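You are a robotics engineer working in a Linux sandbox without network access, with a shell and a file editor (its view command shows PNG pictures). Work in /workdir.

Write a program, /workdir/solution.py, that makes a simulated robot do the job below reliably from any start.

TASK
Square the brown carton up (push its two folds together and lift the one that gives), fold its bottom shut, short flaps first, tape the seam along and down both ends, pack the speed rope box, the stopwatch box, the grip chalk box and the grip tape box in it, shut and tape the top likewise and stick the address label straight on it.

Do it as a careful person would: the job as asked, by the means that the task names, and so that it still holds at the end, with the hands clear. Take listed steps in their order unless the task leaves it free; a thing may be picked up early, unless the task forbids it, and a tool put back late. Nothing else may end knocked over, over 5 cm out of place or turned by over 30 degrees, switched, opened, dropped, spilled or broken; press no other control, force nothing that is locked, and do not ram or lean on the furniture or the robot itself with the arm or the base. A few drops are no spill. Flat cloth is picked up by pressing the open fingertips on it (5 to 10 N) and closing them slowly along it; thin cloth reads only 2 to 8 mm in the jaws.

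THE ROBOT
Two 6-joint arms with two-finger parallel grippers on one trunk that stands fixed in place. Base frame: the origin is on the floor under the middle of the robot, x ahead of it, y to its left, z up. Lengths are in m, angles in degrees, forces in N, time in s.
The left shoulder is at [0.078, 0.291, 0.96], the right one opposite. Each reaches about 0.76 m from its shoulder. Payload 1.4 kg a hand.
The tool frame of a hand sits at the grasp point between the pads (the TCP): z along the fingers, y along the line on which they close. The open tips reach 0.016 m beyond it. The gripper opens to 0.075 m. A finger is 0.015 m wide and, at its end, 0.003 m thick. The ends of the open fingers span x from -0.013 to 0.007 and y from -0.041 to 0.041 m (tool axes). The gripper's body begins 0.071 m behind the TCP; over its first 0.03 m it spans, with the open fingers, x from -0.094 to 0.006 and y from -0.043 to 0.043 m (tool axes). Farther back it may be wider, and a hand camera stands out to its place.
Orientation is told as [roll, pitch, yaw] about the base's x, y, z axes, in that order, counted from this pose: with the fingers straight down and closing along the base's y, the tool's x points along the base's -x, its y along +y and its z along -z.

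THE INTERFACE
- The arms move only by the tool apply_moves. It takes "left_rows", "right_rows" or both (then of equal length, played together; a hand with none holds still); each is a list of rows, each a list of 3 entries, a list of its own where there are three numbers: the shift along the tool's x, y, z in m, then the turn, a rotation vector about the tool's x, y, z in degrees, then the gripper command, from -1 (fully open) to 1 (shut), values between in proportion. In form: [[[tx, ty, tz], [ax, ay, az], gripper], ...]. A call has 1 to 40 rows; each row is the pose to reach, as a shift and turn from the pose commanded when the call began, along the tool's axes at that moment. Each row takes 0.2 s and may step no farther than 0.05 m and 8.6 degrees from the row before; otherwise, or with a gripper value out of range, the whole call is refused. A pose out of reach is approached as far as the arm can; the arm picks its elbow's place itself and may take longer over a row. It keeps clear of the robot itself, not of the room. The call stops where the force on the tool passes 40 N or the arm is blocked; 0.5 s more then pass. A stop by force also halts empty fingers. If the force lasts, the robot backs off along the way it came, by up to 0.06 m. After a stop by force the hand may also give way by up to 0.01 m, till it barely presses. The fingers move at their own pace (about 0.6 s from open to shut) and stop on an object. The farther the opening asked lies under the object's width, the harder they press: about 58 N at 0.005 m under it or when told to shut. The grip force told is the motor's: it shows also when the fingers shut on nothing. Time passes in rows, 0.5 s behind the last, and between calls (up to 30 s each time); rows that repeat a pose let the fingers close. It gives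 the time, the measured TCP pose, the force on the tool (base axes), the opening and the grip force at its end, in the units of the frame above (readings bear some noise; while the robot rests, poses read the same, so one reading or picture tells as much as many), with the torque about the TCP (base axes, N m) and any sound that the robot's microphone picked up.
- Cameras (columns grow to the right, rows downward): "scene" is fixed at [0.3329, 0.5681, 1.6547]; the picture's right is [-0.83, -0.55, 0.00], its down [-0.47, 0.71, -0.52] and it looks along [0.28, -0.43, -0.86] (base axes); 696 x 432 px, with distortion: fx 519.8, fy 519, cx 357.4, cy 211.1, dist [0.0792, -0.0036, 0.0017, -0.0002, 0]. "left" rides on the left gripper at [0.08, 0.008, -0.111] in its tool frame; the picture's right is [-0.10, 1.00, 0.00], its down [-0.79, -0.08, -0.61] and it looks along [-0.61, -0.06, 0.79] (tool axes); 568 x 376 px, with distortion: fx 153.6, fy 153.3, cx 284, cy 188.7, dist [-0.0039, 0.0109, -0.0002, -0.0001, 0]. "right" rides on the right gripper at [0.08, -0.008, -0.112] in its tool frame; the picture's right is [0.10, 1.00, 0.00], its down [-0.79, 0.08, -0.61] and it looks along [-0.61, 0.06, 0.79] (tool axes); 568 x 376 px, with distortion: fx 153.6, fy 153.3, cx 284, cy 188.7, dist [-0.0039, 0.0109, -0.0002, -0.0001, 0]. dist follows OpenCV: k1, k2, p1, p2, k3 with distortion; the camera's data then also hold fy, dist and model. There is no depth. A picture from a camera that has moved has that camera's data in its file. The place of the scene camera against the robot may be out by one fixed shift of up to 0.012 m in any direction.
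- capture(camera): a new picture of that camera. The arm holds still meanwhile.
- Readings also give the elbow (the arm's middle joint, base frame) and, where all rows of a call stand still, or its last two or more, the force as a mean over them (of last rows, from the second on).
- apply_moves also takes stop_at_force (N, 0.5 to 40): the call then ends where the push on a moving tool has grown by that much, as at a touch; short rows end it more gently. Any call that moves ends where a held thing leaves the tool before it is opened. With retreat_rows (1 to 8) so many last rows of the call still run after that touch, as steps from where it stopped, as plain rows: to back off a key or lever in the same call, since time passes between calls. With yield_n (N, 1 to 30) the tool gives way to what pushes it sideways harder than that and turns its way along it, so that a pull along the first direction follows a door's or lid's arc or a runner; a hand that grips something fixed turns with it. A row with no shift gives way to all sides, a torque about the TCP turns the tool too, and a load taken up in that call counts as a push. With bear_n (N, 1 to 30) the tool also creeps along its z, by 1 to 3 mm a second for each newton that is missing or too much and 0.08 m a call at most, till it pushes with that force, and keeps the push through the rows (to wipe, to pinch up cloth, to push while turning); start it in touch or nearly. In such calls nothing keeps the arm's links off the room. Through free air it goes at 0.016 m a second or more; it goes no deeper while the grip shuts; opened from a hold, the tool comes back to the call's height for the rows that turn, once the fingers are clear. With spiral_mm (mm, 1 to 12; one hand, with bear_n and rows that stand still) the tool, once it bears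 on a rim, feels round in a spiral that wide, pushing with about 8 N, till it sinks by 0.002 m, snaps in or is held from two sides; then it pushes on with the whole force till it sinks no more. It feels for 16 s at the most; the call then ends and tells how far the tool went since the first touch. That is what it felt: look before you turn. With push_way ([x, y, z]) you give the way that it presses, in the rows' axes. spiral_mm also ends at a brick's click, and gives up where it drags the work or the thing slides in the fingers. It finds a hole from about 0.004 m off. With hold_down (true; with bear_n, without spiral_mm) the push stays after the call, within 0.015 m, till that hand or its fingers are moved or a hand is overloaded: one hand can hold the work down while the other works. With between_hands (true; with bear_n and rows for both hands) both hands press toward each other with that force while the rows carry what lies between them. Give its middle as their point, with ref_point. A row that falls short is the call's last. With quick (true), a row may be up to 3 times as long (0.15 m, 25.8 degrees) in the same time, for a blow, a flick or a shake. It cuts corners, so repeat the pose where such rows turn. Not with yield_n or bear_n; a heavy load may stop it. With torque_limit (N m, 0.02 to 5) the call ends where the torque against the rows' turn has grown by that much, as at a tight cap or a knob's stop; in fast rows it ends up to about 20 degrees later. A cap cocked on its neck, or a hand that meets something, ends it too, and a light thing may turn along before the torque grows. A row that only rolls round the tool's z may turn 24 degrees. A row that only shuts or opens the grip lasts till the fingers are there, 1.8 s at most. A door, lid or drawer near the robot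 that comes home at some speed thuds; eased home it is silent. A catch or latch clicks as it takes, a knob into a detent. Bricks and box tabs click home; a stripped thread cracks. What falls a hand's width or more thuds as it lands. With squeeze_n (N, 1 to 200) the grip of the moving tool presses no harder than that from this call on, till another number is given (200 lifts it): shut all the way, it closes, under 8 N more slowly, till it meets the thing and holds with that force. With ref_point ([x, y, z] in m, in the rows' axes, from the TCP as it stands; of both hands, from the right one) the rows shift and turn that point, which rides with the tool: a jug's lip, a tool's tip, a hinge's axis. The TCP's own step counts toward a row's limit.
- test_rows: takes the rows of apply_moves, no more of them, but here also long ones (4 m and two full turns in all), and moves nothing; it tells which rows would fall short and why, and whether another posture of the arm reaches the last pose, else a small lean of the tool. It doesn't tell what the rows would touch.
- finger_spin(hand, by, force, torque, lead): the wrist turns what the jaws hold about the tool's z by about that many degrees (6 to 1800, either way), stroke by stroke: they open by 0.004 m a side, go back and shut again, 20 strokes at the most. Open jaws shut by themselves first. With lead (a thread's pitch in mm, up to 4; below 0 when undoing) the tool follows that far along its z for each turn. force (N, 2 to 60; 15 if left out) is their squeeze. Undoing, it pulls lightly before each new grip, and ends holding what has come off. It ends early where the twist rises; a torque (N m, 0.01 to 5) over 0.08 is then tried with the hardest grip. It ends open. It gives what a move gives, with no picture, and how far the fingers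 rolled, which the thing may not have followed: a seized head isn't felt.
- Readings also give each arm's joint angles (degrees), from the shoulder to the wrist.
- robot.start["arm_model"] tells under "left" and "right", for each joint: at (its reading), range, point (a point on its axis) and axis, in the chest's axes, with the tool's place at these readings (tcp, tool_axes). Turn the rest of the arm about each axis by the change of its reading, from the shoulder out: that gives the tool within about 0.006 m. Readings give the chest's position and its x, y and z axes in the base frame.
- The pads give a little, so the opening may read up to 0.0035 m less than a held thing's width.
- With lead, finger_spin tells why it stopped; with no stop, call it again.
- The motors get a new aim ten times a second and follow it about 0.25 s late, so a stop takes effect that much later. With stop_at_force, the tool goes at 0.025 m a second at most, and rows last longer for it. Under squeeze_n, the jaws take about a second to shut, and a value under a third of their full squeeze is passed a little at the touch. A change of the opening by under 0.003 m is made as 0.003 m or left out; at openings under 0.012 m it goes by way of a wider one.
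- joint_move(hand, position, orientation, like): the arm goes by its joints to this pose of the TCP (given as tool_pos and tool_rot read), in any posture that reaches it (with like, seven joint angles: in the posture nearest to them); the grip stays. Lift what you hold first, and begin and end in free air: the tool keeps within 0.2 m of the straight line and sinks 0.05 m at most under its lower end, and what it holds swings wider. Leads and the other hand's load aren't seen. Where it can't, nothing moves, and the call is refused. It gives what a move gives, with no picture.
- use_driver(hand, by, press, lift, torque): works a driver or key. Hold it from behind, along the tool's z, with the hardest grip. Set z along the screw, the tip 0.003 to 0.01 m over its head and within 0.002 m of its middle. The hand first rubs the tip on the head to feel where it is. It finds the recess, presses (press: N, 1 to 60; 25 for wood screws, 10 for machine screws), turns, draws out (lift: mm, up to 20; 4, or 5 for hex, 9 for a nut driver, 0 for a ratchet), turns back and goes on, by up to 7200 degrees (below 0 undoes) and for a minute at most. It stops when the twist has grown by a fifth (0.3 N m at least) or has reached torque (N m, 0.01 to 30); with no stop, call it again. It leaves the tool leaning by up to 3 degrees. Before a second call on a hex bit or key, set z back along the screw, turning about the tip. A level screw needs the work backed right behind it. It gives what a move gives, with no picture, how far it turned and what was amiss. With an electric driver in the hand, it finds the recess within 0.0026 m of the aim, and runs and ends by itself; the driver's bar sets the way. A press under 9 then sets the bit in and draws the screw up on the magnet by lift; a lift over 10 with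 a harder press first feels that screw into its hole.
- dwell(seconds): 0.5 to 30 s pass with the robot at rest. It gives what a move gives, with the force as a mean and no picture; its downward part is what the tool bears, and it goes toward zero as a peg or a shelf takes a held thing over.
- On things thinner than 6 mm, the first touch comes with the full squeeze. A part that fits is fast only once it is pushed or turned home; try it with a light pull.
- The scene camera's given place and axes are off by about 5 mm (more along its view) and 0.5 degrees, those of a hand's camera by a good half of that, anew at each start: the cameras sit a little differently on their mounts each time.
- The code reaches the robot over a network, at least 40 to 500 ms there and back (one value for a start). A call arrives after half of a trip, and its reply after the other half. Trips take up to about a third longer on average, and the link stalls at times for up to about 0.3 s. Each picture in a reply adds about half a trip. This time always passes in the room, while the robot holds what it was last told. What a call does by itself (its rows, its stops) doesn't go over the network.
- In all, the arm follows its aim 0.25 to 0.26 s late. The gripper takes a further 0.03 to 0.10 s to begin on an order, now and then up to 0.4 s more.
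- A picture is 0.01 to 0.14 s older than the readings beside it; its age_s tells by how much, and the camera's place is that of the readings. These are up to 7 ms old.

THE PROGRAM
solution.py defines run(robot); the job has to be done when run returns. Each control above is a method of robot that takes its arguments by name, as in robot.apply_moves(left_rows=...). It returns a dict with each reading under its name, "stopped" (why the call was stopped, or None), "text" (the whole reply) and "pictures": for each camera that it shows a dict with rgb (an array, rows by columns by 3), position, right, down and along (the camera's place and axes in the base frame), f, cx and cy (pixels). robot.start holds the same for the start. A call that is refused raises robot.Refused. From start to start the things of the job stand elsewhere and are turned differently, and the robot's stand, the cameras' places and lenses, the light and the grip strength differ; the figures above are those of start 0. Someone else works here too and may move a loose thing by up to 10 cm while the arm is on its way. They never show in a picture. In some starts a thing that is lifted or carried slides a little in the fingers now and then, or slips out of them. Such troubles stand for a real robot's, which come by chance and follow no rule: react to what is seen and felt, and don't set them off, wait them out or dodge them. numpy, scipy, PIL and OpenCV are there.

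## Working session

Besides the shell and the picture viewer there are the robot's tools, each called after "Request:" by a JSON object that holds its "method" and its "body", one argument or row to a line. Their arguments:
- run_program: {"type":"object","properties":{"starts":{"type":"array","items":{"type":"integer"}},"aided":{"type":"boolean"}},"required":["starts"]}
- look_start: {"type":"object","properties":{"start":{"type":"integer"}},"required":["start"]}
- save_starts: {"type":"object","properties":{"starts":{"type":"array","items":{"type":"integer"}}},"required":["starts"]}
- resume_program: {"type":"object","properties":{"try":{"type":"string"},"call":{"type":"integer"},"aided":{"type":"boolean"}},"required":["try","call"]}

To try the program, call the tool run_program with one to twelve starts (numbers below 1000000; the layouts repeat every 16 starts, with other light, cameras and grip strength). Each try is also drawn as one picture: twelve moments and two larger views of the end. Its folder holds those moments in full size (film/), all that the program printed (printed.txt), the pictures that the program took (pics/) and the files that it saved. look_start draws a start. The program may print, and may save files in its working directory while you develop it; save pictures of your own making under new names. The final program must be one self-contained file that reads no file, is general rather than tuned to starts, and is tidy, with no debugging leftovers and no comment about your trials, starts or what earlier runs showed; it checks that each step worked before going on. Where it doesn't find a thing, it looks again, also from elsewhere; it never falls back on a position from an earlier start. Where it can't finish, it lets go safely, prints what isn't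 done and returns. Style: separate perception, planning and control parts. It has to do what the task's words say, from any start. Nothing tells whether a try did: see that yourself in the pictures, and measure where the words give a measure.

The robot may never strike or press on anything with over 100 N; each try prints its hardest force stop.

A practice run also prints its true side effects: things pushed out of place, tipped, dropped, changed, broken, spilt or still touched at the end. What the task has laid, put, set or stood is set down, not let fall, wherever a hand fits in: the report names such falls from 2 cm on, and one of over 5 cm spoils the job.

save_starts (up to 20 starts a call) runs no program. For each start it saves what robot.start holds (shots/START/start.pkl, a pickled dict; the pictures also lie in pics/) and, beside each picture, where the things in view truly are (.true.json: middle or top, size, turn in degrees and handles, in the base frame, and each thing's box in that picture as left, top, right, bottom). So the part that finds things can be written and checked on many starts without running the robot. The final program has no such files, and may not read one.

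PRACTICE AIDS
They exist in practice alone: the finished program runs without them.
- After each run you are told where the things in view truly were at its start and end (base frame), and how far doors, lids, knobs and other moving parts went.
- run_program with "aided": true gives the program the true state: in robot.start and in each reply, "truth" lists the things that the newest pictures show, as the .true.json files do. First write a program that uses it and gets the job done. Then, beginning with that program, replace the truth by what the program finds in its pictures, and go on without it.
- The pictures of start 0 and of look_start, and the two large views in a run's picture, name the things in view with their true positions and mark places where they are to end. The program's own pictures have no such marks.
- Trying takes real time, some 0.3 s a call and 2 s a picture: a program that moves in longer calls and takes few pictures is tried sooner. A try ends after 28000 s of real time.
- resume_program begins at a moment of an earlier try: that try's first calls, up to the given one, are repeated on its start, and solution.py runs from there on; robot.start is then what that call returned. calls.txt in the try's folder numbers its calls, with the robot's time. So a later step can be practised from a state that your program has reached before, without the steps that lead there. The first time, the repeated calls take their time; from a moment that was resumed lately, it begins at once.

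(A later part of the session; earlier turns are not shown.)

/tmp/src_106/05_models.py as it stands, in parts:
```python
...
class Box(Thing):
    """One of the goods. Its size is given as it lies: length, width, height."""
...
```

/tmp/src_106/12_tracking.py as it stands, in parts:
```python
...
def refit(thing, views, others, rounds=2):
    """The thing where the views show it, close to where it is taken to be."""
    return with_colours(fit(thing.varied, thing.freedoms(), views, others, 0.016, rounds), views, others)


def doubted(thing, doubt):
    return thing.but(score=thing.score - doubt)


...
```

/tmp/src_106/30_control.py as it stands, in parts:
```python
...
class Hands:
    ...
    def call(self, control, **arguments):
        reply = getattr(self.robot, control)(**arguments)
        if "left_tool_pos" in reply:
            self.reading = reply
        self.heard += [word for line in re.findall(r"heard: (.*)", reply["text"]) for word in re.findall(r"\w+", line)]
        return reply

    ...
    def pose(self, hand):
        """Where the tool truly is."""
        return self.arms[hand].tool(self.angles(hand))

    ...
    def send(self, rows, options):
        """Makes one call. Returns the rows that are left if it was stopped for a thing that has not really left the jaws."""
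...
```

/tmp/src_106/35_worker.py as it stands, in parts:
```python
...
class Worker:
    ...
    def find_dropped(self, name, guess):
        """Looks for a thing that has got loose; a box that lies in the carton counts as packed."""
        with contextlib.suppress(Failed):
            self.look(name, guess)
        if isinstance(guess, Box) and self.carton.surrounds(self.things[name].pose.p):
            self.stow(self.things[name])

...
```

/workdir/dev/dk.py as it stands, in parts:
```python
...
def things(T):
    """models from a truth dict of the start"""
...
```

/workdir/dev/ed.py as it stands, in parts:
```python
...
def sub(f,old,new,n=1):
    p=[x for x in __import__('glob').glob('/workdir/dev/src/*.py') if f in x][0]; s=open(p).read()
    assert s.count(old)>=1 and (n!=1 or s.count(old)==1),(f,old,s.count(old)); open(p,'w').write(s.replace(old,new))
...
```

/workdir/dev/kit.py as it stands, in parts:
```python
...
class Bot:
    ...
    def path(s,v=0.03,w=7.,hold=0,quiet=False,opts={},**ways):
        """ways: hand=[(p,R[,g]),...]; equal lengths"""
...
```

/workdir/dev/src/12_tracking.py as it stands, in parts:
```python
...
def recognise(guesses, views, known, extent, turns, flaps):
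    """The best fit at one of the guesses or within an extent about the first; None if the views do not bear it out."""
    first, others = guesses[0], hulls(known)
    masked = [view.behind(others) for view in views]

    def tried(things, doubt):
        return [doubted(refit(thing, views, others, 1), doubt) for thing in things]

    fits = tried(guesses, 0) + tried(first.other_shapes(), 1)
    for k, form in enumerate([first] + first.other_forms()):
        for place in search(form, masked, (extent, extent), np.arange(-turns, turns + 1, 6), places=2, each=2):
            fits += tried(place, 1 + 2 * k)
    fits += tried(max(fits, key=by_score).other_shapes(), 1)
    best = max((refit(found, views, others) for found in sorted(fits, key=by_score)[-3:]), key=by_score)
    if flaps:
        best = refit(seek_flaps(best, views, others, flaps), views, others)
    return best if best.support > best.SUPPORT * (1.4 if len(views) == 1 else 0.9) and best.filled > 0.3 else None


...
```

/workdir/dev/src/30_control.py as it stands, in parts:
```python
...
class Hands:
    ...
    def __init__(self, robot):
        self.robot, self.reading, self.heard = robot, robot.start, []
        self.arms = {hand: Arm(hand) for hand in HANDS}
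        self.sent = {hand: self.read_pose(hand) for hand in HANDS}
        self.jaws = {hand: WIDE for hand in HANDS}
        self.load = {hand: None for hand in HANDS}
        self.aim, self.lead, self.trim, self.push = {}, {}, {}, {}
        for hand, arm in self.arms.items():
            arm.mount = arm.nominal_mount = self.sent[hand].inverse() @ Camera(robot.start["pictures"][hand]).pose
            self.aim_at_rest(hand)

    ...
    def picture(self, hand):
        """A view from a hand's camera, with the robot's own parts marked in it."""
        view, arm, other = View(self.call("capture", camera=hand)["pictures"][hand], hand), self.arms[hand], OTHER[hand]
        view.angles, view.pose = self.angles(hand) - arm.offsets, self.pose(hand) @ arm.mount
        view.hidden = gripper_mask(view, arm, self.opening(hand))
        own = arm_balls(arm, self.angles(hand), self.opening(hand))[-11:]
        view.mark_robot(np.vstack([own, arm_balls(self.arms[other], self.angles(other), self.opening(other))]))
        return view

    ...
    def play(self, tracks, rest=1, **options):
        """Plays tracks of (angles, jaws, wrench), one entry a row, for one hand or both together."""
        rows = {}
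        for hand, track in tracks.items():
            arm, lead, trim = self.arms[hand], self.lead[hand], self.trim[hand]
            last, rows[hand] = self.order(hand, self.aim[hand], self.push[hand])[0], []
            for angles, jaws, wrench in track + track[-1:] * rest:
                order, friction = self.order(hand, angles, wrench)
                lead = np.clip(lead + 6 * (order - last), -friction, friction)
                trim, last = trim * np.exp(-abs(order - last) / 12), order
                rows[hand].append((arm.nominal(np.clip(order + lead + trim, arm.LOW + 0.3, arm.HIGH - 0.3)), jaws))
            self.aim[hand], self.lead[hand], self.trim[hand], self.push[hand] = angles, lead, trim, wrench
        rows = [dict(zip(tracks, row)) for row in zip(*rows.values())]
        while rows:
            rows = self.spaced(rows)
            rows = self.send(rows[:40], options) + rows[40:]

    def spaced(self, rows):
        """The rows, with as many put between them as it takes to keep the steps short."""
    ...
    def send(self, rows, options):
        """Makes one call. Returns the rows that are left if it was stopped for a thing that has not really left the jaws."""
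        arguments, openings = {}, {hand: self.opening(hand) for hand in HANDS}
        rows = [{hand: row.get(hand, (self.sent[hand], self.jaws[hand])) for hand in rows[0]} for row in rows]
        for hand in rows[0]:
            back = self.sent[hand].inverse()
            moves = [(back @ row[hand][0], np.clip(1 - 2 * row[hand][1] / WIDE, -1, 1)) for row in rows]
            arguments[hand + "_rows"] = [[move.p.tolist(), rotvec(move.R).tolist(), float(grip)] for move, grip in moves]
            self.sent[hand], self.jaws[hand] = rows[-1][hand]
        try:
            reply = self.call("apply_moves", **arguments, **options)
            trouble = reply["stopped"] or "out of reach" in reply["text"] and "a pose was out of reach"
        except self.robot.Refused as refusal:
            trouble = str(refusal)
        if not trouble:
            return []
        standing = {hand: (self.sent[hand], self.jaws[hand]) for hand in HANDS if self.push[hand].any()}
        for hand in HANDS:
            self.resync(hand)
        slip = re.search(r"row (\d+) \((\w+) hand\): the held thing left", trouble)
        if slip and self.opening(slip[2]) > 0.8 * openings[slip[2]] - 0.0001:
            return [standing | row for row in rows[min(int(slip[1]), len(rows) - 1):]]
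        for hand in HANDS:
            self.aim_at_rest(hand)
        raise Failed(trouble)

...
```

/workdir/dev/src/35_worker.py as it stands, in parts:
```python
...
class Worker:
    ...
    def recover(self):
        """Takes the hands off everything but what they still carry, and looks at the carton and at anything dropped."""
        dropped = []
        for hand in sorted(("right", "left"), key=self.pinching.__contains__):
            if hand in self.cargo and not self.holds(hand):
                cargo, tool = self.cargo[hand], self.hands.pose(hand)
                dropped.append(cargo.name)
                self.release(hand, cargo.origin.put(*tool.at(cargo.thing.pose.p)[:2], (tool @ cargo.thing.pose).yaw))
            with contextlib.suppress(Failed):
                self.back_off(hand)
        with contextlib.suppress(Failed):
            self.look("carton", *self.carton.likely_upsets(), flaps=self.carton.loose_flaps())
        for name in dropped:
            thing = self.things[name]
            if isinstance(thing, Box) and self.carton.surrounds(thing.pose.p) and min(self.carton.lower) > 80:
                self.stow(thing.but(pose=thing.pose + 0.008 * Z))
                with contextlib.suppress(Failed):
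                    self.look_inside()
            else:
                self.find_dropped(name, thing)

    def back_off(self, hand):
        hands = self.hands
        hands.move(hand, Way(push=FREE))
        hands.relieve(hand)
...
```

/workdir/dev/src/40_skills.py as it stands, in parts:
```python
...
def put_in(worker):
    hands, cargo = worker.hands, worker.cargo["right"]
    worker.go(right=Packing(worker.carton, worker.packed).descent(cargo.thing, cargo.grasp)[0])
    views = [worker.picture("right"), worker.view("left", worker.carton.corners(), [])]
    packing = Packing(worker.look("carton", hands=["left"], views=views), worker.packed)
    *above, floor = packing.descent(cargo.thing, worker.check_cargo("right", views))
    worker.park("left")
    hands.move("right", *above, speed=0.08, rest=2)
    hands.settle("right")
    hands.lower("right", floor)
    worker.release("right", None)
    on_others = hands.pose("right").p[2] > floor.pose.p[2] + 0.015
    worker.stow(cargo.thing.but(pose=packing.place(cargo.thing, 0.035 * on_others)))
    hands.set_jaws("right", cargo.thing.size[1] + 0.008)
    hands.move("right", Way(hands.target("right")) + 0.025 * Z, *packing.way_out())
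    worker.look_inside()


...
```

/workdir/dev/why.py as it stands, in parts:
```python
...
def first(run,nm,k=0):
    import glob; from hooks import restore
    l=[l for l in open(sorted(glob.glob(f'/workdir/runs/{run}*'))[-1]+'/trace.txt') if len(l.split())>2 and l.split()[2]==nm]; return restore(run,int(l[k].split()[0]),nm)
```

```bash
cd /workdir; cat dev/hooks.py; cat dev/r.sh; cat dev/mp.py; cat dev/why.py
```

```text
"""tracing, checkpoints and truth for real runs. solution.py: from hooks import *; def run(robot): full(robot)"""
import sys,zlib,inspect,traceback; sys.path.insert(0,'/workdir/dev')
from dk import *
from sv import gauge
from scipy.optimize import least_squares
class S: n=0; TR={}; G=Pose(FREE); top=False; depth=0; w=None; aid=False; log=None; looks=0; verbose=False
def say(*a):
    if S.log is None: S.log=open('trace.txt','a')
    print(*a,file=S.log,flush=True)
def note(o):
    for t in o.get('truth',[]): S.TR[t['name'].replace('brown carton','C')]=dict(t,n=S.n)
_call=Hands.call
def call(s,control,**k):
    try: o=_call(s,control,**k)
    except s.robot.Refused as e: S.n+=1; say('   !! REFUSED',S.n,control,e); raise
    S.n+=1; note(o)
    extra=[l for l in o["text"].split("\n") if l and not l.startswith(('left_','right_','chest','clock','taken','stops so far')) and 'joints allow' not in l]
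    if extra or o.get('stopped'): say('   !!',S.n,control,o.get('stopped'),str(extra)[:300])
    if control=='apply_moves':
        f=sys._getframe(1)
        while f and not f.f_code.co_filename.endswith('40_skills.py'): f=f.f_back
        who=f'{f.f_code.co_name}:{f.f_lineno}' if f else '?'
        with open('moves.txt','a') as g:
            print(S.n,f"{s.reading['clock']:.0f}s",who,*[f"{h[0]} lag{np.round(s.lag(h)*1e3).astype(int)} F{np.round(s.exerted(h)).astype(int)} w{s.opening(h)*1e3:.1f}" for h in HANDS if h+'_rows' in k],brief(),file=g)
    return o
Hands.call=call
def fresh(): return {k:t for k,t in S.TR.items() if t['n']==S.n}
def true_gun_in_hand(w):
    t=fresh().get('red tape gun'); c=w and w.cargo.get('right')
    if not t or not c or c.name!='tape gun': return None
    tool=w.hands.pose('right'); P=tool@c.thing.pose; a,b=P.local(S.G.at(t['centre'])),P.local(S.G.at(t['handles'][0])); d=a-b
    return c.thing.but(pose=c.thing.pose@Pose((a[0]+0.002,0,a[2]-0.002),ry(-atand(d[2],d[0]))))
def gun_text():
    g=true_gun_in_hand(S.w)
    if not g: return ''
    d=GUN_TAPING_GRASP@g.pose if abs(g.pose.R[1,1]-GUN_TAPING_GRASP.R[1,1])<1 else GUN_CARRYING_GRASP@g.pose
    return f" gun{np.round((d.at(GUN_TAPING_GRASP.p)-GUN_TAPING_GRASP.p)*1e3).astype(int)} r{rotvec(d.R)[1]:.0f} t{fresh()['red tape gun']['tilt']} "
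def brief():
    T=fresh(); c=T.get('C')
    l=T.get('address label'); l=f"label{l['centre']} y{l['yaw']} t{l['tilt']} " if l and S.top and S.w and ('address label' in S.w.things or 'label' in str(inspect.stack(0)[4:9])) else ''
    return '| '+l+gun_text()+(f"{c['centre']} y{c['yaw']:.0f} t{c['tilt']} " if c else '')+' '.join(f"{''.join(w[0] for w in k.split()[1:])}={t['now']:.0f}" for k,t in sorted(T.items()) if 'now' in t and (('top' in k)==S.top or k=='C left wall'))
WALL={'right':0,'back':1,'left':2,'front':3}
def true_carton(est,T,G,top):
    if top: est=Carton(est.pose@Pose(FREE,ry(180)),180-est.shear)
    fl=[(WALL[k.split()[1]],1 if 'bottom' in k else -1,t) for k,t in T.items() if k.startswith('C ') and k.endswith('flap')]
    if len(fl)<2: return None
    sh=[t['now'] if 'back' not in k else 180-t['now'] for k,t in T.items() if k.startswith('C ') and k.endswith('wall')]
    shear=max(3.4,np.mean(sh)) if sh else est.shear
    def res(x,R0):
        c=Carton(Pose(est.pose.p+x[:3],rotation(x[3:]*500)@R0),shear); r=[]
        for w,e,t in fl:
            h=c.hinge(w); r+=[*(h.at(Z*c.HINGE[w]*(e-1))-G.at(t['pivot'])),*(0.05*(-e*h.R[:,0]-G.R@t['axis']))]
        return r
    best=min(((least_squares(res,np.zeros(6),args=(R0,)),R0) for R0 in (est.pose.R,rx(90)@est.pose.R,ry(90)@est.pose.R)),key=lambda a:a[0].cost); x,R0=best[0].x,best[1]
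    up=[np.nan]*4; lo=[np.nan]*4
    for w,e,t in fl: (up if e>0 else lo)[w]=t['now']
    c=Carton(Pose(est.pose.p+x[:3],rotation(x[3:]*500)@R0),shear,up,lo)
    if top: m=lambda a:[a[2],a[1],a[0],a[3]]; c=Carton(c.pose@Pose(FREE,ry(180)),180-shear,m(lo),m(up))
    return c.but(res=np.sqrt(2*best[0].cost/len(fl)))
def true_thing(name,est,T,G,top):
    if name=='carton': return true_carton(est,T,G,top)
    t=T.get({'tape gun':'red tape gun','label feeder':'address label'}.get(name,name))
    if t is None: return None
    P=G@Pose(t['centre'],rz(t['yaw']))
    if name=='label feeder': P=P@Pose(FREE,rz(90))@Pose((0.044,0,-0.0385))
    if name=='address label': P=P@Pose(FREE,rz(90))
    if name in Box.KINDS or name=='address label':
        if abs(wrap(P.yaw-est.pose.yaw))>90: P=P@Pose(FREE,rz(180))
    if name in Box.KINDS:
        size=Box.KINDS[name][1]; est=est.but(size=size[[0,2,1]] if 60<t['tilt']<120 else size)
    return est.but(pose=P,tilt=t['tilt'])
def tell(t):
    s=f"({t.pose.p[0]:.3f},{t.pose.p[1]:.3f},{t.pose.p[2]:.3f}) y{t.pose.yaw:.0f}"
    if isinstance(t,Carton): s+=f" zz{t.pose.R[2,2]:.1f} sh{t.shear:.0f} up["+' '.join(f'{a:.0f}' for a in t.upper)+']'
    return s
def compare(f,t):
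    if t is None: return 'no truth'
    d=(f.pose.p-t.pose.p)*1e3; r=rotvec(f.pose.R@t.pose.R.T); s=f"ERR {d[0]:.0f},{d[1]:.0f},{d[2]:.0f} y{r[2]:.1f} t{np.hypot(*r[:2]):.0f}"
    if isinstance(f,Carton): s+=f" sh{f.shear-t.shear:.0f} up["+' '.join(f'{a-b:.0f}' for a,b in zip(f.upper,t.upper))+']'
    elif t.tilt: s+=f' TILT {t.tilt}'
    if isinstance(f,Box) and f.size[1]!=t.size[1]: s+=' WRONGFORM'
    return s
def dump(kind,*a):
    os.makedirs('looks',exist_ok=True)
    def strip(o):
        if isinstance(o,View): o=copy.copy(o); o.cache={}
        return [strip(x) for x in o] if type(o) is list else o
    open(f'looks/{S.n:04}_{kind}.pkl','wb').write(zlib.compress(pickle.dumps(([strip(x) for x in a],fresh_all(),S.G,S.top)),1))
def fresh_all(): return {k:t for k,t in S.TR.items() if t['n']>=S.moved}
S.moved=0
_send=Hands.send
def send(s,*a):
    try: return _send(s,*a)
    finally:
        if any(s.push[h].any() for h in HANDS) or S.w and (S.w.cargo or S.w.pinching): S.moved=S.n
Hands.send=send
def load(f): return pickle.loads(zlib.decompress(open(f,'rb').read()))
_identify=Worker.identify
def identify(w,name,guesses,views,*a):
    t0=time.process_time(); f=_identify(w,name,guesses,views,*a); dump('id',name,list(guesses),views,*a)
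    T=fresh_all(); t=true_thing(name,f or guesses[0],T,S.G,S.top)
    say(' '*S.depth+f"  ~{S.n} {name} {len(views)}v",'NOT FOUND' if f is None else f"{tell(f)} sup{f.support:.2f} {compare(f,t)}",f'{time.process_time()-t0:.1f}s','' if f or not t else 'true '+tell(t))
    if S.aid and t is not None:
        g=f or guesses[0]
        if name=='carton': t=t.but(upper=tuple(b if np.isnan(a) else min(a,90) for a,b in zip(t.upper,g.upper)),lower=g.lower,pose=g.put(*t.pose.p[:2],g.pose.yaw-rotvec(g.pose.R@t.pose.R.T)[2]).pose)
        return t
    return f
Worker.identify=identify
_cargo=Worker.check_cargo
def check_cargo(w,hand,views):
    c=w.cargo[hand]; tool=w.hands.pose(hand); before=c.thing; dump('cargo',c.name,c.thing,tool,views,w.in_sight(c.name))
    try:
        g=_cargo(w,hand,views); t=S.aid and true_gun_in_hand(w)
        if t: say('      true gun vs fit',np.round(c.thing.pose.local(t.pose.p)*1e3),np.round(rotvec(c.thing.pose.R.T@t.pose.R))); c.thing=t; g=c.grasp
        return g
    finally:
        t=fresh_all().get({'tape gun':'red tape gun'}.get(c.name,c.name)); d=c.thing.pose.p-before.pose.p
        say(' '*S.depth+f"  ~{S.n} cargo {c.name} moved {np.round(d*1e3)} {np.round(rotvec(c.thing.pose.R@before.pose.R.T))} sup{getattr(c.thing,'support',0):.2f}",
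            '' if not t else f"ERR(tool) {np.round((c.thing.pose.p-tool.local(S.G.at(t['centre'])))*1e3)} tilt {t['tilt']} mine {math.degrees(math.acos(np.clip((tool@c.thing.pose).R[2,2],-1,1))):.0f}")
Worker.check_cargo=check_cargo
for _n in ('judge_tape','judge_inside'):
    def _w(f,n):
        def g(w,*a):
            dump(n,*a); r=f(w,*a); say(' '*S.depth+f'  ~{S.n} {n}','' if type(r) is dict else r); return r
        return g
    if hasattr(Worker,_n): setattr(Worker,_n,_w(getattr(Worker,_n),_n))
_inside=Worker.judge_inside
def true_contents(carton,packed,T,G,top):
    c=true_carton(carton,T,G,top); c=carton if c is None else c; out={}
    for n,b in packed.items():
        t=true_thing(n,b.but(pose=c.pose@b.pose),T,G,top); out[n]=t and t.but(pose=c.pose.inverse()@t.pose)
    return out
def judge_inside(w,carton,view,packed):
    r=_inside(w,carton,view,packed); t=true_contents(carton,packed,fresh_all(),S.G,S.top)
    for n in r: say(' '*S.depth+'     ',n,tell(r[n]),t[n] and compare(r[n],t[n]),t[n] and tell(t[n]))
    return {n:t[n].but(filled=1) if t[n] else r[n] for n in r} if S.aid else r
Worker.judge_inside=judge_inside
_stock=Worker.stock
def stock(w,views):
    dump('stock',views,w.hands.arms); _stock(w,views)
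    pickle.dump(w.lens,open('lens.pkl','wb')); W=w.things
    if 'C' in S.TR:
        o=things(S.TR); o['tape gun']=o.get('gun'); o['label feeder']=o.get('feeder'); N_=[n for n in ['carton','tape gun',*Box.KINDS] if W.get(n) and o.get(n)]
        S.G=gauge([W[n] for n in N_],[o[n] for n in N_])
        for n,f in W.items(): say('   ',n,f and tell(f),compare(f,true_thing(n,f,S.TR,S.G,False)) if f and o.get(n) else '')
Worker.stock=stock
def checkpoint(w,name):
    H=w.hands; keep=H.robot,H.reading,w.lens; H.robot=None; H.reading={k:v for k,v in H.reading.items() if k not in('pictures','truth')}; w.lens=None
    with open('states.pkl','ab') as f: pickle.dump((S.n,name,pickle.dumps((w,S.TR,S.G,S.top,S.moved))),f)
    H.robot,H.reading,w.lens=keep
def traced(f,name):
    @functools.wraps(f)
    def g(w,*a,**k):
        checkpoint(w,name); say(' '*S.depth+f"{S.n} {w.hands.reading['clock']:.0f}s {name}",*[x if isinstance(x,(str,int)) else tell(x) for x in a if isinstance(x,(str,int,Thing))]); S.depth+=1
        try: return f(w,*a,**k)
        except Failed as e: say(' '*S.depth+f'{S.n} FAILED in {name}: {e}'); raise
        finally: S.depth-=1
    return g
QUIET={'spring_back','holding_force','mat_front','mat_right','glide_poses','box_at','look_at_flaps','sealing_place','tumbling_place','take_by_the_sides','leave_the_sides','bring'}
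for n,f in list(sol.__dict__.items()):
    if inspect.isfunction(f) and f.__code__.co_filename.endswith('40_skills.py') and f.__code__.co_varnames[:1]==('worker',) and n not in QUIET and not n.endswith('_needs'):
        sol.__dict__[n]=globals()[n]=traced(f,n)
for n in ('recover','finish','survey'): setattr(Worker,n,traced(getattr(Worker,n),n))
sol.STEPS=tuple((a,getattr(sol,f.__name__,None) or getattr(Worker,f.__name__)) for a,f in sol.STEPS)
_turned=sol.turn_over
def _print(*a): say('   PRINT',*a)
sol.print=lambda *a:(print(*a),_print(*a))
_to=sol.turned_over
def _turned_over(c):
    if sys._getframe(1).f_code.co_name=='turn_over': S.top=True
    return _to(c)
sol.turned_over=_turned_over
def restore(run,n,name=None):
    d=sorted(glob.glob(f'/workdir/runs/{run}*'))[-1]; f=open(d+'/states.pkl','rb')
    while True:
        k,nm,b=pickle.load(f)
        if k==n and name in(None,nm): break
    w,S.TR,S.G,S.top,S.moved=pickle.loads(b); S.n=n; S.w=w; w.lens=pickle.load(open(d+'/lens.pkl','rb'))
    return w
def resume(robot,run,n,name=None):
    w=restore(run,n,name); H=w.hands; H.robot=robot; pickle.dump(w.lens,open('lens.pkl','wb'))
    if 'left_tool_pos' in robot.start:
        gap=max(H.read_pose(h).gap(Pose(robot.start[h+'_tool_pos'],from_rpy(*robot.start[h+'_tool_rot'])))[0] for h in HANDS)
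        assert gap<0.004,f'wrong call {gap}'
    return w
def steps(w,first=0,last=99,before=None):
    try:
        if before: before()
        for what,step in sol.STEPS[first:last]: step(w)
        print('DONE')
    except (Failed,w.hands.robot.Refused) as e: sol.print('STOPPED',e); return
    except Exception: say(traceback.format_exc()); raise
    if last>=len(sol.STEPS): w.finish()
    else: checkpoint(w,'end'); say(S.n,'end')
def begin(robot):
    note(robot.start); S.w=Worker(robot); return S.w
def full(robot,last=99): steps(begin(robot),0,last)
def unmask(views):
    """dumps up to run 103 bear a mask that was too large"""
    for v in views:
        if v.hidden.mean()<0.33: continue
        arm=Arm(v.name)
        arm.mount=S.mounts[v.name]; left=np.arange(v.hidden.shape[1])>330
        ms=[gripper_mask(v,arm,o) for o in np.linspace(0,0.075,16)]; m=min(ms,key=lambda m:(m!=v.hidden)[:330,left].sum())
        v.clear_to=np.where(m,0,np.where(v.hidden,9,v.clear_to)).astype(np.float32); v.hidden=m
S.mounts={h:a.mount for h,a in pickle.load(open('/workdir/dev/cal/sw0.pkl','rb'))[1].items()}
_load=load
def load(f):
    d=_load(f)
    for x in d[0]:
        if type(x) is list and x and isinstance(x[0],View): unmask(x)
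    return d
#!/bin/bash
# r.sh run call first_step [last_step] [name] [before-code]
cat > /workdir/solution.py <<F
import sys; sys.path.insert(0,'/workdir/dev')
from hooks import *
def run(robot):
    w=resume(robot,'$1',$2,${5:-None}); S.aid=${AID:-False}
    def before():
        ${6:-pass}
    steps(w,$3,${4:-99},before)
F
from hooks import *
from why import *
def grid(P,c,sets,yaws,xs=np.arange(0.42,0.581,0.02),ys=np.arange(0.06,-0.161,-0.02)):
    for yaw in yaws:
        print(f'yaw {yaw}: y from {ys[0]:.2f} to {ys[-1]:.2f};',' | '.join(sets))
        for x in xs[::-1]:
            print(f'{x:.2f}',' | '.join(''.join((lambda m:'.' if m<-0.4 else '-' if m<0 else '#' if m>0.95 else str(int(m*10)))(P.merit('carton',c.put(x,y,yaw),n,-0.5)) for y in ys) for n in sets.values()))
def short(c):
    p=top_short_flap_pushes(c); return [c],[flaps_pushed(p,0,gap=0.025),flaps_pushed(p,0),flaps_pushed(p,128),flaps_pushed(p,65,gap=0.05)]
def long_(wall):
    def n(c):
        push=covering_push(c) if wall==1 else long_flap_pushes(c)['right']; s=c.upper[wall]; out=c.hinge(wall).R@rx(-s)@Z; pose=end_pinch(c,wall,60)
        m=[{'left':Way(end_pinch(c,wall,s),0.05)+0.045*out}]+[{'left':Way(end_pinch(c,wall,a),SHUT)} for a in (s,s/2,0)]
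        if wall==1: m+=[{'left':Way(end_pinch(c,1,a),SHUT),'right':presser(c)} for a in (0,60)]
        m+=[{'left':Way(pose,SHUT)+sh,'right':push.way(57)} for sh in (FREE,off_the_end(c,pose))]+[{'right':push.way(92)}]
        return [c],m
    return n
if __name__=='__main__':
    w=first('106_start29','fold_top'); P=w.planner.without('label feeder','tape gun','placard'); c=w.carton
    grid(P,c,{'short':short,'f1':long_(1),'f3':long_(3),'tape':lambda c:taping_needs(c.folded(SHUT_FLAPS))},(-45,-33,-20,-8))
def why(w,name,thing,needs,below=0.7):
    from dk import Planner,np
    P=w.planner; shapes,moments,*room=needs(thing); out=[f'overhang {P.overhang(thing):.2f}']
    def culprit(sh,mo,v):
        for n in P.things:
            if n not in(name,'mat') and P.things[n] and Planner(P.arms,{k:t for k,t in P.things.items() if k!=n}).ease(name,sh,mo)>v+0.01: return n.replace(' box','')
        return 'arm'+str([ (None if q is None else np.round(q).astype(int).tolist()) for q in (P.arms[h].solve(P.arms[h].eased(wy.pose,8) if wy.loose else wy.pose) for m in mo for h,wy in m.items())])
    for k,s in enumerate(shapes):
        v=P.ease(name,[s],[])
        if v<below: out.append(f'shape{k} {culprit([s],[],v)} {v:.2f}')
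    for k,m in enumerate(moments):
        v=P.ease(name,[],[m])
        if v<below: out.append(f'm{k} {culprit([],[m],v)} {v:.2f}')
    print('  ',np.round(thing.pose.p,3),round(thing.pose.yaw),f'merit {P.merit(name,thing,needs):.2f}','; '.join(out))
def first(run,nm,k=0):
    import glob; from hooks import restore
    l=[l for l in open(sorted(glob.glob(f'/workdir/runs/{run}*'))[-1]+'/trace.txt') if len(l.split())>2 and l.split()[2]==nm]; return restore(run,int(l[k].split()[0]),nm)
```

```bash
cd /workdir; grep -n "class Carton" -A125 dev/src/05_models.py
```

```text
206:class Carton(Thing):
207-    """The carton, seen from the middle of its walls: x along the long walls, z toward the end that is worked on.
208-
209-    Walls and flaps count 0 (+x, short), 1 (+y, long), 2 (-x, short), 3 (-y, long). `shear` is the angle between the
210-    walls (90: square); a flap's angle is 0 in line with its wall and 90 when shut."""
211-
212-    LENGTH, WIDTH, FLAP, BOARD = 0.202, 0.152, 0.075, 0.0037
213-    HINGE = (0.044, 0.048, 0.044, 0.048)
214-    FLOOR, WEIGHT = -0.043, 0.9
215-    taped = False
216-
217-    def __init__(self, pose, shear=90.0, upper=(0, 0, 0, 0), lower=(0, 0, 0, 0)):
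218-        super().__init__(pose)
219-        self.shear, self.upper, self.lower = shear, tuple(upper), tuple(lower)
220-
221-    @classmethod
222-    def lying(cls, x, y, yaw, shear):
223-        """The carton on its long wall, with the flaps of the bottom toward its frame's -y."""
224-        return cls(Pose((x, y, MAT + 0.002 + cls.WIDTH / 2 * sind(shear)), rz(yaw) @ rx(90)), shear)
225-
226-    def hinge(self, wall):
227-        """The frame of an upper flap's hinge: x along it, y inward, z up the wall."""
228-        across = vec(cosd(self.shear), sind(self.shear), 0)
229-        middle = [X * self.LENGTH, across * self.WIDTH, -X * self.LENGTH, -across * self.WIDTH][wall] / 2
230-        return self.pose @ Pose(middle + Z * self.HINGE[wall], rz([self.shear, 180, 180 + self.shear, 0][wall]))
231-
232-    def sheared(self, shear, wall):
233-        """With another shear, and this wall where it is."""
234-        other = self.but(shear=shear)
235-        return other.but(pose=self.pose + (self.hinge(wall).p - other.hinge(wall).p))
236-
237-    def folded(self, angles):
238-        """With the upper flaps that are named by their walls at these angles."""
239-        return self.but(upper=tuple(angles.get(wall, angle) for wall, angle in enumerate(self.upper)))
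240-
241-    @property
242-    def heading(self):
243-        """The yaw of its long walls, unless it lies on one of them."""
244-        return atand(-self.pose.R[0, 1], self.pose.R[1, 1])
245-
246-    def stands(self):
247-        return bool(self.pose.R[2, 2] > 0.9)
248-
249-    def varied(self, x, y, yaw, shear=0, *bends):
250-        bent = self.folded({wall: self.upper[wall] + bend for wall, bend in enumerate(bends)})
251-        return Thing.varied(bent.sheared(self.shear + shear, 3) if shear else bent, x, y, yaw)
252-
253-    def limp(self):
254-        """Whether it is an open tube, which may shear."""
255-        return self.shear > 15 and max(self.lower + self.upper[1::2]) < 20 and min(self.upper[::2]) < 60
256-
257-    def freedoms(self):
258-        return (0.008, 0.008, 5, 6 if self.limp() else 1.5) + (0.1 if self.taped else 2,) * 4
259-
260-    def other_shapes(self):
261-        shapes = [self.sheared(np.clip(self.shear + change, 4, 140), 3) for change in (-36, -26, -16, -8, 8, 16, 26, 36) if self.limp()]
262-        return shapes + [shape.varied(*(self.hinge(1).p - shape.hinge(1).p)[:2], 0) for shape in shapes]
263-
264-    def loose_flaps(self):
265-        """The ranges in which the upper flaps may be found."""
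266-        return dict.fromkeys(range(4), (-70, 90)) if self.stands() and not self.taped else {}
267-
268-    def likely_upsets(self):
269-        """Itself, and how it may lie after a mishap."""
270-        if abs(self.pose.R[2, 1]) > 0.9:
271-            return [self] + [self.sheared(shear, 3) for shear in (3.4, 25, 40, 55, 70, 82)]
272-        return [self]
273-
274-    def footing(self):
275-        return np.vstack([wall.corners() for wall in self.blocks()[:4]])
276-
277-    def surrounds(self, point):
278-        return (abs(self.pose.local(point)[:2]) < (self.LENGTH / 2, self.WIDTH / 2)).all()
279-
280-    def span(self, wall):
281-        return self.LENGTH if wall % 2 else self.WIDTH
282-
283-    def flap(self, wall, angle, end=1):
284-        turned = Pose(Z * self.HINGE[wall] * (end - 1), ry(90 - 90 * end) @ rx(-angle))
285-        return Block(self.hinge(wall) @ turned @ Pose(Z * self.FLAP / 2), (self.span(wall) - 0.008, self.BOARD, self.FLAP), "card")
286-
287-    def blocks(self):
288-        walls = [Block(self.hinge(k) @ Pose(-Z * self.HINGE[k]), (self.span(k), self.BOARD, 2 * self.HINGE[k]), "card")
289-                 for k in range(4)]
290-        return (walls + [self.flap(k, angle) for k, angle in enumerate(self.upper)]
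291-                + [self.flap(k, angle, -1) for k, angle in enumerate(self.lower)])
292-
293-
294-TRUNK = Block(Pose((0, 0, 0.75)), (0.2, 0.53, 0.16))
295-FINGER_BALLS = np.array([(0, 0.001, 0.012, 0.005), (-0.004, 0.003, 0.0, 0.009), (-0.01, 0.005, -0.018, 0.013),
296-                         (-0.008, 0.009, -0.04, 0.014), (-0.03, 0.009, -0.04, 0.014), (-0.01, 0.013, -0.062, 0.015),
297-                         (-0.052, 0.013, -0.062, 0.015)])
298-BODY_BALLS = np.array([(x, y, -0.087, 0.018) for x in (-0.08, -0.044, -0.01) for y in (-0.043, -0.014, 0.014, 0.043)]
299-                      + [(0.085, y, -0.122, 0.026) for y in (-0.008, 0.008)]
300-                      + [(-0.044, 0, -0.125, 0.034), (-0.08, 0, -0.165, 0.032), (0.035, 0, -0.125, 0.015)])
301-
302-
303-def placed(balls, pose):
304-    """Balls are rows of x, y, z and radius."""
305-    return np.column_stack([pose.at(balls[:, :3]), balls[:, 3]])
306-
307-
308-def arm_balls(arm, angles, opening):
309-    """Balls that cover the fingers, the hand, the forearm and (the last five) the upper arm."""
310-    (shoulder, elbow, wrist, cuff), tool = arm.chain(angles)
311-    finger, steps = FINGER_BALLS + (0, opening / 2, 0, 0), np.linspace(0, 1, 6)[:, None]
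312-    links = np.vstack([cuff, (cuff + wrist) / 2, wrist + steps * (elbow - wrist), elbow + steps[1:] * (shoulder - elbow)])
313-    return np.vstack([placed(np.vstack([finger, finger * (1, -1, 1, 1), BODY_BALLS]), tool),
314-                      np.column_stack([links, [0.042] * 8 + [0.05] * 5])])
315-
316-
317-def thing_balls(thing):
318-    """Balls that about cover a thing."""
319-    rows = []
320-    for block in thing.hull():
321-        radius = max(block.half.min(), 0.012)
322-        points = block.inner_points(1.5 * radius)
323-        rows.append(np.column_stack([points, np.full(len(points), radius if block.half.min() > 0.005 else 0.005)]))
324-        if not isinstance(block, Disc):
325-            rows.append(np.column_stack([block.corners(), np.zeros(8)]))
326-    return np.vstack(rows)
```

```bash
cd /workdir; grep -h "short by" runs/10[3-6]*/trace.txt | cut -c1-330 | head -12; grep -n "class Thing" -A62 dev/src/05_models.py; grep -n "^class Box" -A40 dev/src/05_models.py; cat dev/ed.py
```

```text
   !! 548 apply_moves None ['left hand out of reach, approached as far as the arm can: row 2 (row 2: the arm would meet the other arm; short by 0.006 m and 0.0 degrees)']
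   !! 553 apply_moves None ['left hand out of reach, approached as far as the arm can: row 3 (row 3: the arm would meet the other arm; short by 0.013 m and 0.0 degrees)']
   !! 608 apply_moves None ['right hand out of reach, approached as far as the arm can: row 6 (row 6: the arm would meet the other arm; short by 0.017 m and 0.0 degrees)']
   !! 970 apply_moves None ['right hand out of reach, approached as far as the arm can: row 1 (row 1: the arm would meet the other arm; short by 0.005 m and 0.0 degrees)']
   !! 988 apply_moves None ['right hand out of reach, approached as far as the arm can: row 1 (row 1: the arm would meet the other arm; short by 0.005 m and 2.0 degrees)']
   !! 994 apply_moves None ['right hand out of reach, approached as far as the arm can: row 6 (row 6: the arm would meet the other arm; short by 0.006 m and 0.0 degrees)']
   !! 72 apply_moves None ["left hand out of reach, approached as far as the arm can: row 1 (row 1: the arm would meet the robot's body; short by 0.005 m and 0.0 degrees)"]
   !! 98 apply_moves None ["left hand out of reach, approached as far as the arm can: row 1 (row 1: the arm would meet the robot's body; short by 0.004 m and 0.0 degrees)"]
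   !! 125 apply_moves None ["left hand out of reach, approached as far as the arm can: row 1 (row 1: the arm would meet the robot's body; short by 0.004 m and 0.0 degrees)"]
   !! 354 apply_moves None ['left hand out of reach, approached as far as the arm can: row 11 (row 11: the arm would meet the other arm; short by 0.033 m and 1.0 degrees)', 'the right forearm leant on something, up to 5 N']
   !! 152 apply_moves None ["left hand out of reach, approached as far as the arm can: row 4 (row 4: the arm would meet the robot's body; short by 0.008 m and 0.0 degrees)"]
   !! 169 apply_moves None ["left hand out of reach, approached as far as the arm can: row 1 (row 1: the arm would meet the robot's body; short by 0.004 m and 1.0 degrees)"]
75:class Thing:
76-    """Something with a pose; its blocks follow from that. What is carried has some PLAY along and about the tool's axes."""
77-
78-    SUPPORT = 0.3  # the share of its edges that pictures must show for it to count as found
79-
80-    def __init__(self, pose):
81-        self.pose = pose
82-
83-    def but(self, **changes):
84-        other = copy.copy(self)
85-        other.__dict__.update(changes)
86-        return other
87-
88-    def varied(self, x, y, yaw):
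89-        return self.but(pose=Pose(self.pose.p + (x, y, 0), rz(yaw) @ self.pose.R))
90-
91-    def put(self, x, y, yaw):
92-        return self.varied(x - self.pose.p[0], y - self.pose.p[1], yaw - self.pose.yaw)
93-
94-    def other_forms(self):
95-        """How else it may be found lying."""
96-        return []
97-
98-    def other_shapes(self):
99-        """How it may have been deformed where it stands."""
100-        return []
101-
102-    def freedoms(self):
103-        """By about how much each argument of `varied` may be off."""
104-        return 0.008, 0.008, 5
105-
106-    def hull(self):
107-        """Blocks that cover all of it."""
108-        return self.blocks()
109-
110-    def marks(self):
111-        """Blocks whose colours it shows from every side."""
112-        return self.blocks()
113-
114-    def corners(self):
115-        return np.vstack([block.corners() for block in self.blocks()])
116-
117-    def footing(self):
118-        """The points that have to stand over the table."""
119-        return self.pose.p[None]
120-
121-
122-class Mat(Thing):
123-    SUPPORT = 0.2
124-
125-    def blocks(self):
126-        return [Block(self.pose, MAT_SIZE, "mat")]
127-
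128-
129-class Box(Thing):
130-    """One of the goods. Its size is given as it lies: length, width, height."""
131-
132-    KINDS = {"speed rope box": ("orange", vec(0.15, 0.048, 0.036)), "grip chalk box": ("green", vec(0.07, 0.052, 0.036)),
133-             "grip tape box": ("purple", vec(0.09, 0.046, 0.034)), "stopwatch box": ("blue", vec(0.085, 0.056, 0.028))}
134-    CENTRE_OF_MASS, WEIGHT, PLAY = FREE, 1.1, (0.005, 0.001, 0.005, 1, 6, 1)
135-
136-    def __init__(self, name, pose):
137-        super().__init__(pose)
129:class Box(Thing):
130-    """One of the goods. Its size is given as it lies: length, width, height."""
131-
132-    KINDS = {"speed rope box": ("orange", vec(0.15, 0.048, 0.036)), "grip chalk box": ("green", vec(0.07, 0.052, 0.036)),
133-             "grip tape box": ("purple", vec(0.09, 0.046, 0.034)), "stopwatch box": ("blue", vec(0.085, 0.056, 0.028))}
134-    CENTRE_OF_MASS, WEIGHT, PLAY = FREE, 1.1, (0.005, 0.001, 0.005, 1, 6, 1)
135-
136-    def __init__(self, name, pose):
137-        super().__init__(pose)
138-        self.name = name
139-        self.colour, self.size = self.KINDS[name]
140-
141-    def other_forms(self):
142-        return [self.but(size=self.size[[0, 2, 1]], pose=self.pose + (self.size[1] - self.size[2]) / 2 * Z)]
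143-
144-    def on_the_mat(self):
145-        return self.pose.p[2] - self.size[2] / 2 > MAT - 0.001
146-
147-    def blocks(self):
148-        return [Block(self.pose, self.size, self.colour)]
149-
150-
151-class Gun(Thing):
152-    """The tape gun: x from the handle toward the roller, z along the axis of its roll."""
153-
154-    HEIGHT, SUPPORT = TABLE + 0.029, 0.2
155-    ROLLER, CENTRE_OF_MASS, WEIGHT = vec(0.141, -0.05, 0), vec(0.02, 0, -0.005), 4.5
156-    PLAY = 0.004, 0.001, 0.002, 0.7, 5, 0.7
157-    PARTS = [(Block, (-0.0855, -0.0177, -0.0005), (0.127, 0.02, 0.028), "red"),
158-             (Disc, (0.038, 0.0085, 0.001), (0.108, 0.108, 0.048), "tape"),
159-             (Disc, (0.038, 0.0085, 0.002), (0.074, 0.074, 0.048), "red"),
160-             (Block, (0.141, -0.05, 0.001), (0.026, 0.026, 0.048), "tape")]
161-
162-    def blocks(self):
163-        return [kind(self.pose @ Pose(place), size, material) for kind, place, size, material in self.PARTS]
164-
165-    def hull(self):
166-        return self.blocks() + [Block(self.pose @ Pose((0.1, -0.02, -0.003), rz(-35)), (0.09, 0.05, 0.052))]
167-
168-
169-class Label(Thing):
"""helpers for editing the sources"""
import re
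def sub(f,old,new,n=1):
    p=[x for x in __import__('glob').glob('/workdir/dev/src/*.py') if f in x][0]; s=open(p).read()
    assert s.count(old)>=1 and (n!=1 or s.count(old)==1),(f,old,s.count(old)); open(p,'w').write(s.replace(old,new))
def put(f,head,new):
    """replaces the def/class that begins with head"""
    p=[x for x in __import__('glob').glob('/workdir/dev/src/*.py') if f in x][0]; s=open(p).read()
    ms=list(re.finditer(r'^( *)'+re.escape(head),s,re.M)); assert len(ms)==1,(head,len(ms)); m=ms[0]; ind=len(m.group(1))
    e=re.compile(r'\n+ {0,%d}[^ \n]'%ind).search(s,m.end()); end=e.start() if e else len(s.rstrip('\n'))
    start=m.start()
    if not new.strip(): start=len(s[:start].rstrip('\n'))
    open(p,'w').write(s[:start]+new.strip('\n')+s[end:])
```

```bash
cd /workdir; grep -h "!!" runs/10[56]*/trace.txt | sed -E 's/[0-9]+(\.[0-9]+)?/N/g' | cut -c1-200 | sort | uniq -c | sort -rn | head -30; grep -H "leant" runs/10[3-6]*/trace.txt | cut -c1-60,200-400 | head -20
```

```text
    114    !! N apply_moves None ['heard: rip']
     40    !! N apply_moves None ['heard: rip, rip, rip']
     28    !! N apply_moves None ['heard: snap']
     12    !! N apply_moves None ['heard: rip, rip, rip, rip']
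      9    !! N apply_moves stopped in row N (right hand): the held thing left the tool; the commanded pose is now the measured one ['stopped in row N (right hand): the held thing left the tool; the commanded
      3    !! N apply_moves None ["left hand out of reach, approached as far as the arm can: row N (row N: the arm would meet the robot's body; short by N m and N degrees)"]
      2    !! N apply_moves stopped in row N (right hand): the force on the tool passed its limit at N N (the readings are from after the stop); the commanded pose is now the measured one ['stopped in row N (
      2    !! N apply_moves None ['right hand out of reach, approached as far as the arm can: row N (row N: the arm would meet the other arm; short by N m and N degrees)', 'heard: rip, rip, rip']
      2    !! N apply_moves None ['left hand out of reach, approached as far as the arm can: row N (row N: the arm would meet the other arm; short by N m and N degrees)']
      2    !! N apply_moves None ['heard: rip, rip']
      2    !! N apply_moves None ["right hand out of reach, approached as far as the arm can: row N (row N: the arm can't take that pose from this posture; short by N m and N degrees)"]
      1    !! REFUSED N joint_move it found no way there; nothing moved
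      1    !! N joint_move stopped (left hand): the held thing left the tool; the commanded pose is now the measured one ['stopped (left hand): the held thing left the tool; the commanded pose is now the meas
      1    !! N apply_moves stopped in row N (right hand): the arm was blocked; the commanded pose is now the measured one ['stopped in row N (right hand): the arm was blocked; the commanded pose is now the m
      1    !! N apply_moves stopped in row N (right hand): the arm was blocked (hand on something outside); the commanded pose is now the measured one ['stopped in row N (right hand): the arm was blocked (han
      1    !! N apply_moves stopped in row N (left hand): the held thing left the tool; the commanded pose is now the measured one ['stopped in row N (left hand): the held thing left the tool; the commanded p
      1    !! N apply_moves None ['right hand out of reach, approached as far as the arm can: row N (row N: the arm would meet the other arm; short by N m and N degrees)', 'heard: rip, rip, rip, rip']
      1    !! N apply_moves None ['left hand out of reach, approached as far as the arm can: row N (row N: the arm would meet the other arm; short by N m and N degrees)', 'the right forearm leant on something
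runs/105_start17/trace.txt:   !! 354 apply_moves None ['left 'the right forearm leant on something, up to 5 N']
```

```bash
cd /workdir/dev; cat > /tmp/e1.py <<'F'
import sys; sys.path.insert(0,'/workdir/dev')
from ed import *
# A
sub('30_','''        self.aim, self.lead, self.trim, self.push = {}, {}, {}, {}
''','''        self.aim, self.lead, self.trim, self.push = {}, {}, {}, {}
        self.calm_at = dict.fromkeys(HANDS, 0.0)
''')
sub('30_','''        """A view from a hand's camera, with the robot's own parts marked in it."""
''','''        """A view from a hand's camera, with the robot's own parts marked in it. A stretched arm takes time to come to rest."""
        if self.reading["clock"] < self.calm_at[hand]:
            self.call("dwell", seconds=2)
''')
sub('30_','''        rows = {}
        for hand, track in tracks.items():
''','''        rows, stretched = {}, [hand for hand in tracks if min(self.aim[hand][2], *(row[0][2] for row in tracks[hand])) < 45]
        for hand, track in tracks.items():
''')
sub('30_','''            rows = self.send(rows[:40], options) + rows[40:]
''','''            rows = self.send(rows[:40], options) + rows[40:]
        self.calm_at.update(dict.fromkeys(stretched, self.reading["clock"] + 1.5))
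''')
# G
sub('30_','''            trouble = reply["stopped"] or "out of reach" in reply["text"] and "a pose was out of reach"
''','''            shortfall = max(map(float, re.findall(r"short by ([\\d.]+) m", reply["text"])), default=0)
            trouble = reply["stopped"] or shortfall > 0.014 and "a pose was out of reach"
''')
# B
sub('12_','''    best = max((refit(found, views, others) for found in sorted(fits, key=by_score)[-3:]), key=by_score)
''','''    finalists = sorted(fits, key=by_score)[-3:]
    best = max((doubted(refit(found, views, others), 4 * (found.tipped != first.tipped)) for found in finalists), key=by_score)
''')
sub('05_','''    SUPPORT = 0.3  # the share of its edges that pictures must show for it to count as found
''','''    SUPPORT = 0.3  # the share of its edges that pictures must show for it to count as found
    tipped = False
''')
sub('05_','''pose=self.pose + (self.size[1] - self.size[2]) / 2 * Z)]''','''pose=self.pose + (self.size[1] - self.size[2]) / 2 * Z, tipped=not self.tipped)]''')
sub('40_','''cargo.thing.size[1] + 0.008)''','''cargo.width + 0.011)''')
# C
sub('35_','''and looks at the carton and at anything dropped."""
        dropped = []
''','''and looks at the carton and at all that they may have moved."""
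        dropped, places = [], [self.hands.pose(hand).p for hand in HANDS if self.hands.pose(hand).p[2] < 0.88]
        beside = [name for name in ("tape gun", *Box.KINDS)
                  if self.things.get(name) and any(np.linalg.norm(self.things[name].pose.p - place) < 0.18 for place in places)]
''')
sub('35_','''            else:
                self.find_dropped(name, thing)
''','''            else:
                self.find_dropped(name, thing)
        for name in beside:
            self.find_dropped(name, self.things[name])
''')
F
python /tmp/e1.py; grep -n "def other_forms" -A6 src/05_models.py | sed -n 8,40p; cat dk.py | head -30; grep -n "def dwell\|dwell" mock.py
```

```text
--
142:    def other_forms(self):
143-        return [self.but(size=self.size[[0, 2, 1]], pose=self.pose + (self.size[1] - self.size[2]) / 2 * Z, tipped=not self.tipped)]
144-
145-    def on_the_mat(self):
146-        return self.pose.p[2] - self.size[2] / 2 > MAT - 0.001
147-
148-    def blocks(self):
"""development kit: the solution's parts plus tracing, checkpoints and truth"""
import glob,pickle,os,sys,json,time,types
if 'sol' not in sys.modules:
    sol=types.ModuleType('sol'); sys.modules['sol']=sol
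    for f in sorted(glob.glob('/workdir/dev/src/*.py')): exec(compile(open(f).read(),f,'exec'),sol.__dict__)
import sol
from sol import *
np.set_printoptions(precision=3,suppress=True,linewidth=200)
A=vec
def tile(ims,out,cols=2,scale=1):
    ims=[cv2.resize(np.ascontiguousarray(i[...,::-1]),None,fx=scale,fy=scale,interpolation=cv2.INTER_CUBIC if scale>=1 else cv2.INTER_AREA) for i in ims]
    H=max(i.shape[0] for i in ims); W=max(i.shape[1] for i in ims); rows=-(-len(ims)//cols)
    o=np.zeros((rows*H,cols*W,3),np.uint8)
    for k,i in enumerate(ims): o[k//cols*H:k//cols*H+i.shape[0],k%cols*W:k%cols*W+i.shape[1]]=i
    cv2.imwrite(out,o)

def crop(v,point,r,gamma=0.8):
    c=v.project(np.asarray(point)); im=cv2.getRectSubPix(v.rgb,(2*r,2*r),(float(c[0]),float(c[1])))
    im=(255*(im/255.)**gamma).astype(np.uint8)
    return im[::-1,::-1] if v.name in HANDS else im
def things(T):
    """models from a truth dict of the start"""
    o={n:Box(n,Pose(T[n]['centre'],rz(T[n]['yaw']))) for n in Box.KINDS if n in T}
    if 'red tape gun' in T: t=T['red tape gun']; o['gun']=Gun(Pose(t['centre'],rz(t['yaw'])))
    if 'address label' in T: t=T['address label']; L=Pose(t['centre'],rz(t['yaw']+90)); o['label']=Label(L); o['feeder']=Feeder(L@Pose((0.044,0,-0.0385)))
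    if 'carton leaflet' in T: t=T['carton leaflet']; o['placard']=Placard(Pose((*t['centre'][:2],0.72),rz(t['yaw']+90))@Pose((-0.094,0,0)))
    c=T['C']; F=Pose(c['centre'],rz(c['yaw'])); a=3.4
    o['carton']=Carton(F@Pose((0.076*cosd(a),0,0.076*sind(a)),rx(90)),a)
    return o
def draw(v,blocks,im=None,s=3,col=(255,255,0)):
```

```bash
cd /workdir; grep -h "out of reach" runs/*/trace.txt runs/*/printed.txt 2>/dev/null | grep -i "rows\|, [0-9]" | cut -c1-300 | sort -u | head -12; grep -n "out of reach" runs/106_start24/trace.txt | cut -c1-200; grep -n "^60[5-9] \|^61[0-2] \|^96[7-9] \|^97[0-3] " runs/106_start24/moves.txt | cut -c1-150
```

```text
201:   !! 719 apply_moves None ['right hand out of reach, approached as far as the arm can: row 34 (row 34: the arm would meet the other arm; short by 0.004 m and 0.0 degrees)', 'heard: rip, rip, rip'
202:  721 FAILED in run_gun_along: a pose was out of reach
203:   PRINT While trying to tape the seam: a pose was out of reach
220:   !! 763 apply_moves None ['right hand out of reach, approached as far as the arm can: row 34 (row 34: the arm would meet the other arm; short by 0.004 m and 0.0 degrees)', 'heard: rip, rip, rip,
221:  765 FAILED in run_gun_along: a pose was out of reach
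222:   PRINT While trying to tape the seam: a pose was out of reach
240:   !! 808 apply_moves None ['right hand out of reach, approached as far as the arm can: row 33 (row 33: the arm would meet the other arm; short by 0.009 m and 1.0 degrees)', 'heard: rip, rip, rip'
241:  810 FAILED in run_gun_along: a pose was out of reach
242:   PRINT While trying to tape the seam: a pose was out of reach
477:605 1473s take_box:743 r lag[ 4 -1  3] F[0 0 2] w54.5 | [0.419, -0.228, 0.772] y-174 t90 btf=-67 ltf=-1 lw=90 rtf=-0
478:606 1475s take_box:744 r lag[ 4 -1  1] F[0 0 1] w54.5 | [0.419, -0.228, 0.772] y-174 t90 btf=-67 ltf=-1 lw=90 rtf=-0
479:607 1480s put_in:749 r lag[0 3 0] F[0 0 1] w54.5 | [0.419, -0.228, 0.772] y-174 t90 btf=-67 ftf=-67 ltf=-1 lw=90 rtf=-0
480:609 1484s put_in:750 l lag[-6  2 -7] F[ 0  0 -2] w74.5 | [0.419, -0.228, 0.772] y-174 t90 btf=-67 ftf=-67 ltf=-1 lw=90 rtf=-0
481:611 1488s put_in:753 l lag[-1 -8  0] F[ 0 -1  0] w74.5 | [0.419, -0.228, 0.772] y-174 t90 btf=-67 ftf=-67 ltf=-1 lw=90 rtf=-0
482:612 1492s put_in:754 r lag[-1  0 -2] F[ 0  0 -1] w54.5 | [0.419, -0.228, 0.772] y-174 t90 ftf=-67 lw=90 rtf=-0
```

```bash
cd /workdir; cat > solution.py <<'F'
import numpy as np
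def run(robot):
    def show(tag,r): print(tag,r['left_tool_pos'],r['right_tool_pos'],[l for l in r['text'].split('\n') if 'reach' in l or 'stop' in l])
    z=[0,0,0]
    show('start',robot.apply_moves(left_rows=[[z,z,-1]]*3))
    # toward the other arm
    show('in',robot.apply_moves(left_rows=[[[0,-0.02*k,0],z,-1] for k in range(1,13)]))
    show('back',robot.apply_moves(left_rows=[[[0,0.02*k,0],z,-1] for k in range(1,13)]))
    show('far',robot.apply_moves(left_rows=[[[-0.03*k,0,0],z,-1] for k in range(1,13)]))
    show('back',robot.apply_moves(left_rows=[[[0.02*k,0,0],z,-1] for k in range(1,13)]))
F
```

```text
(no output)
```

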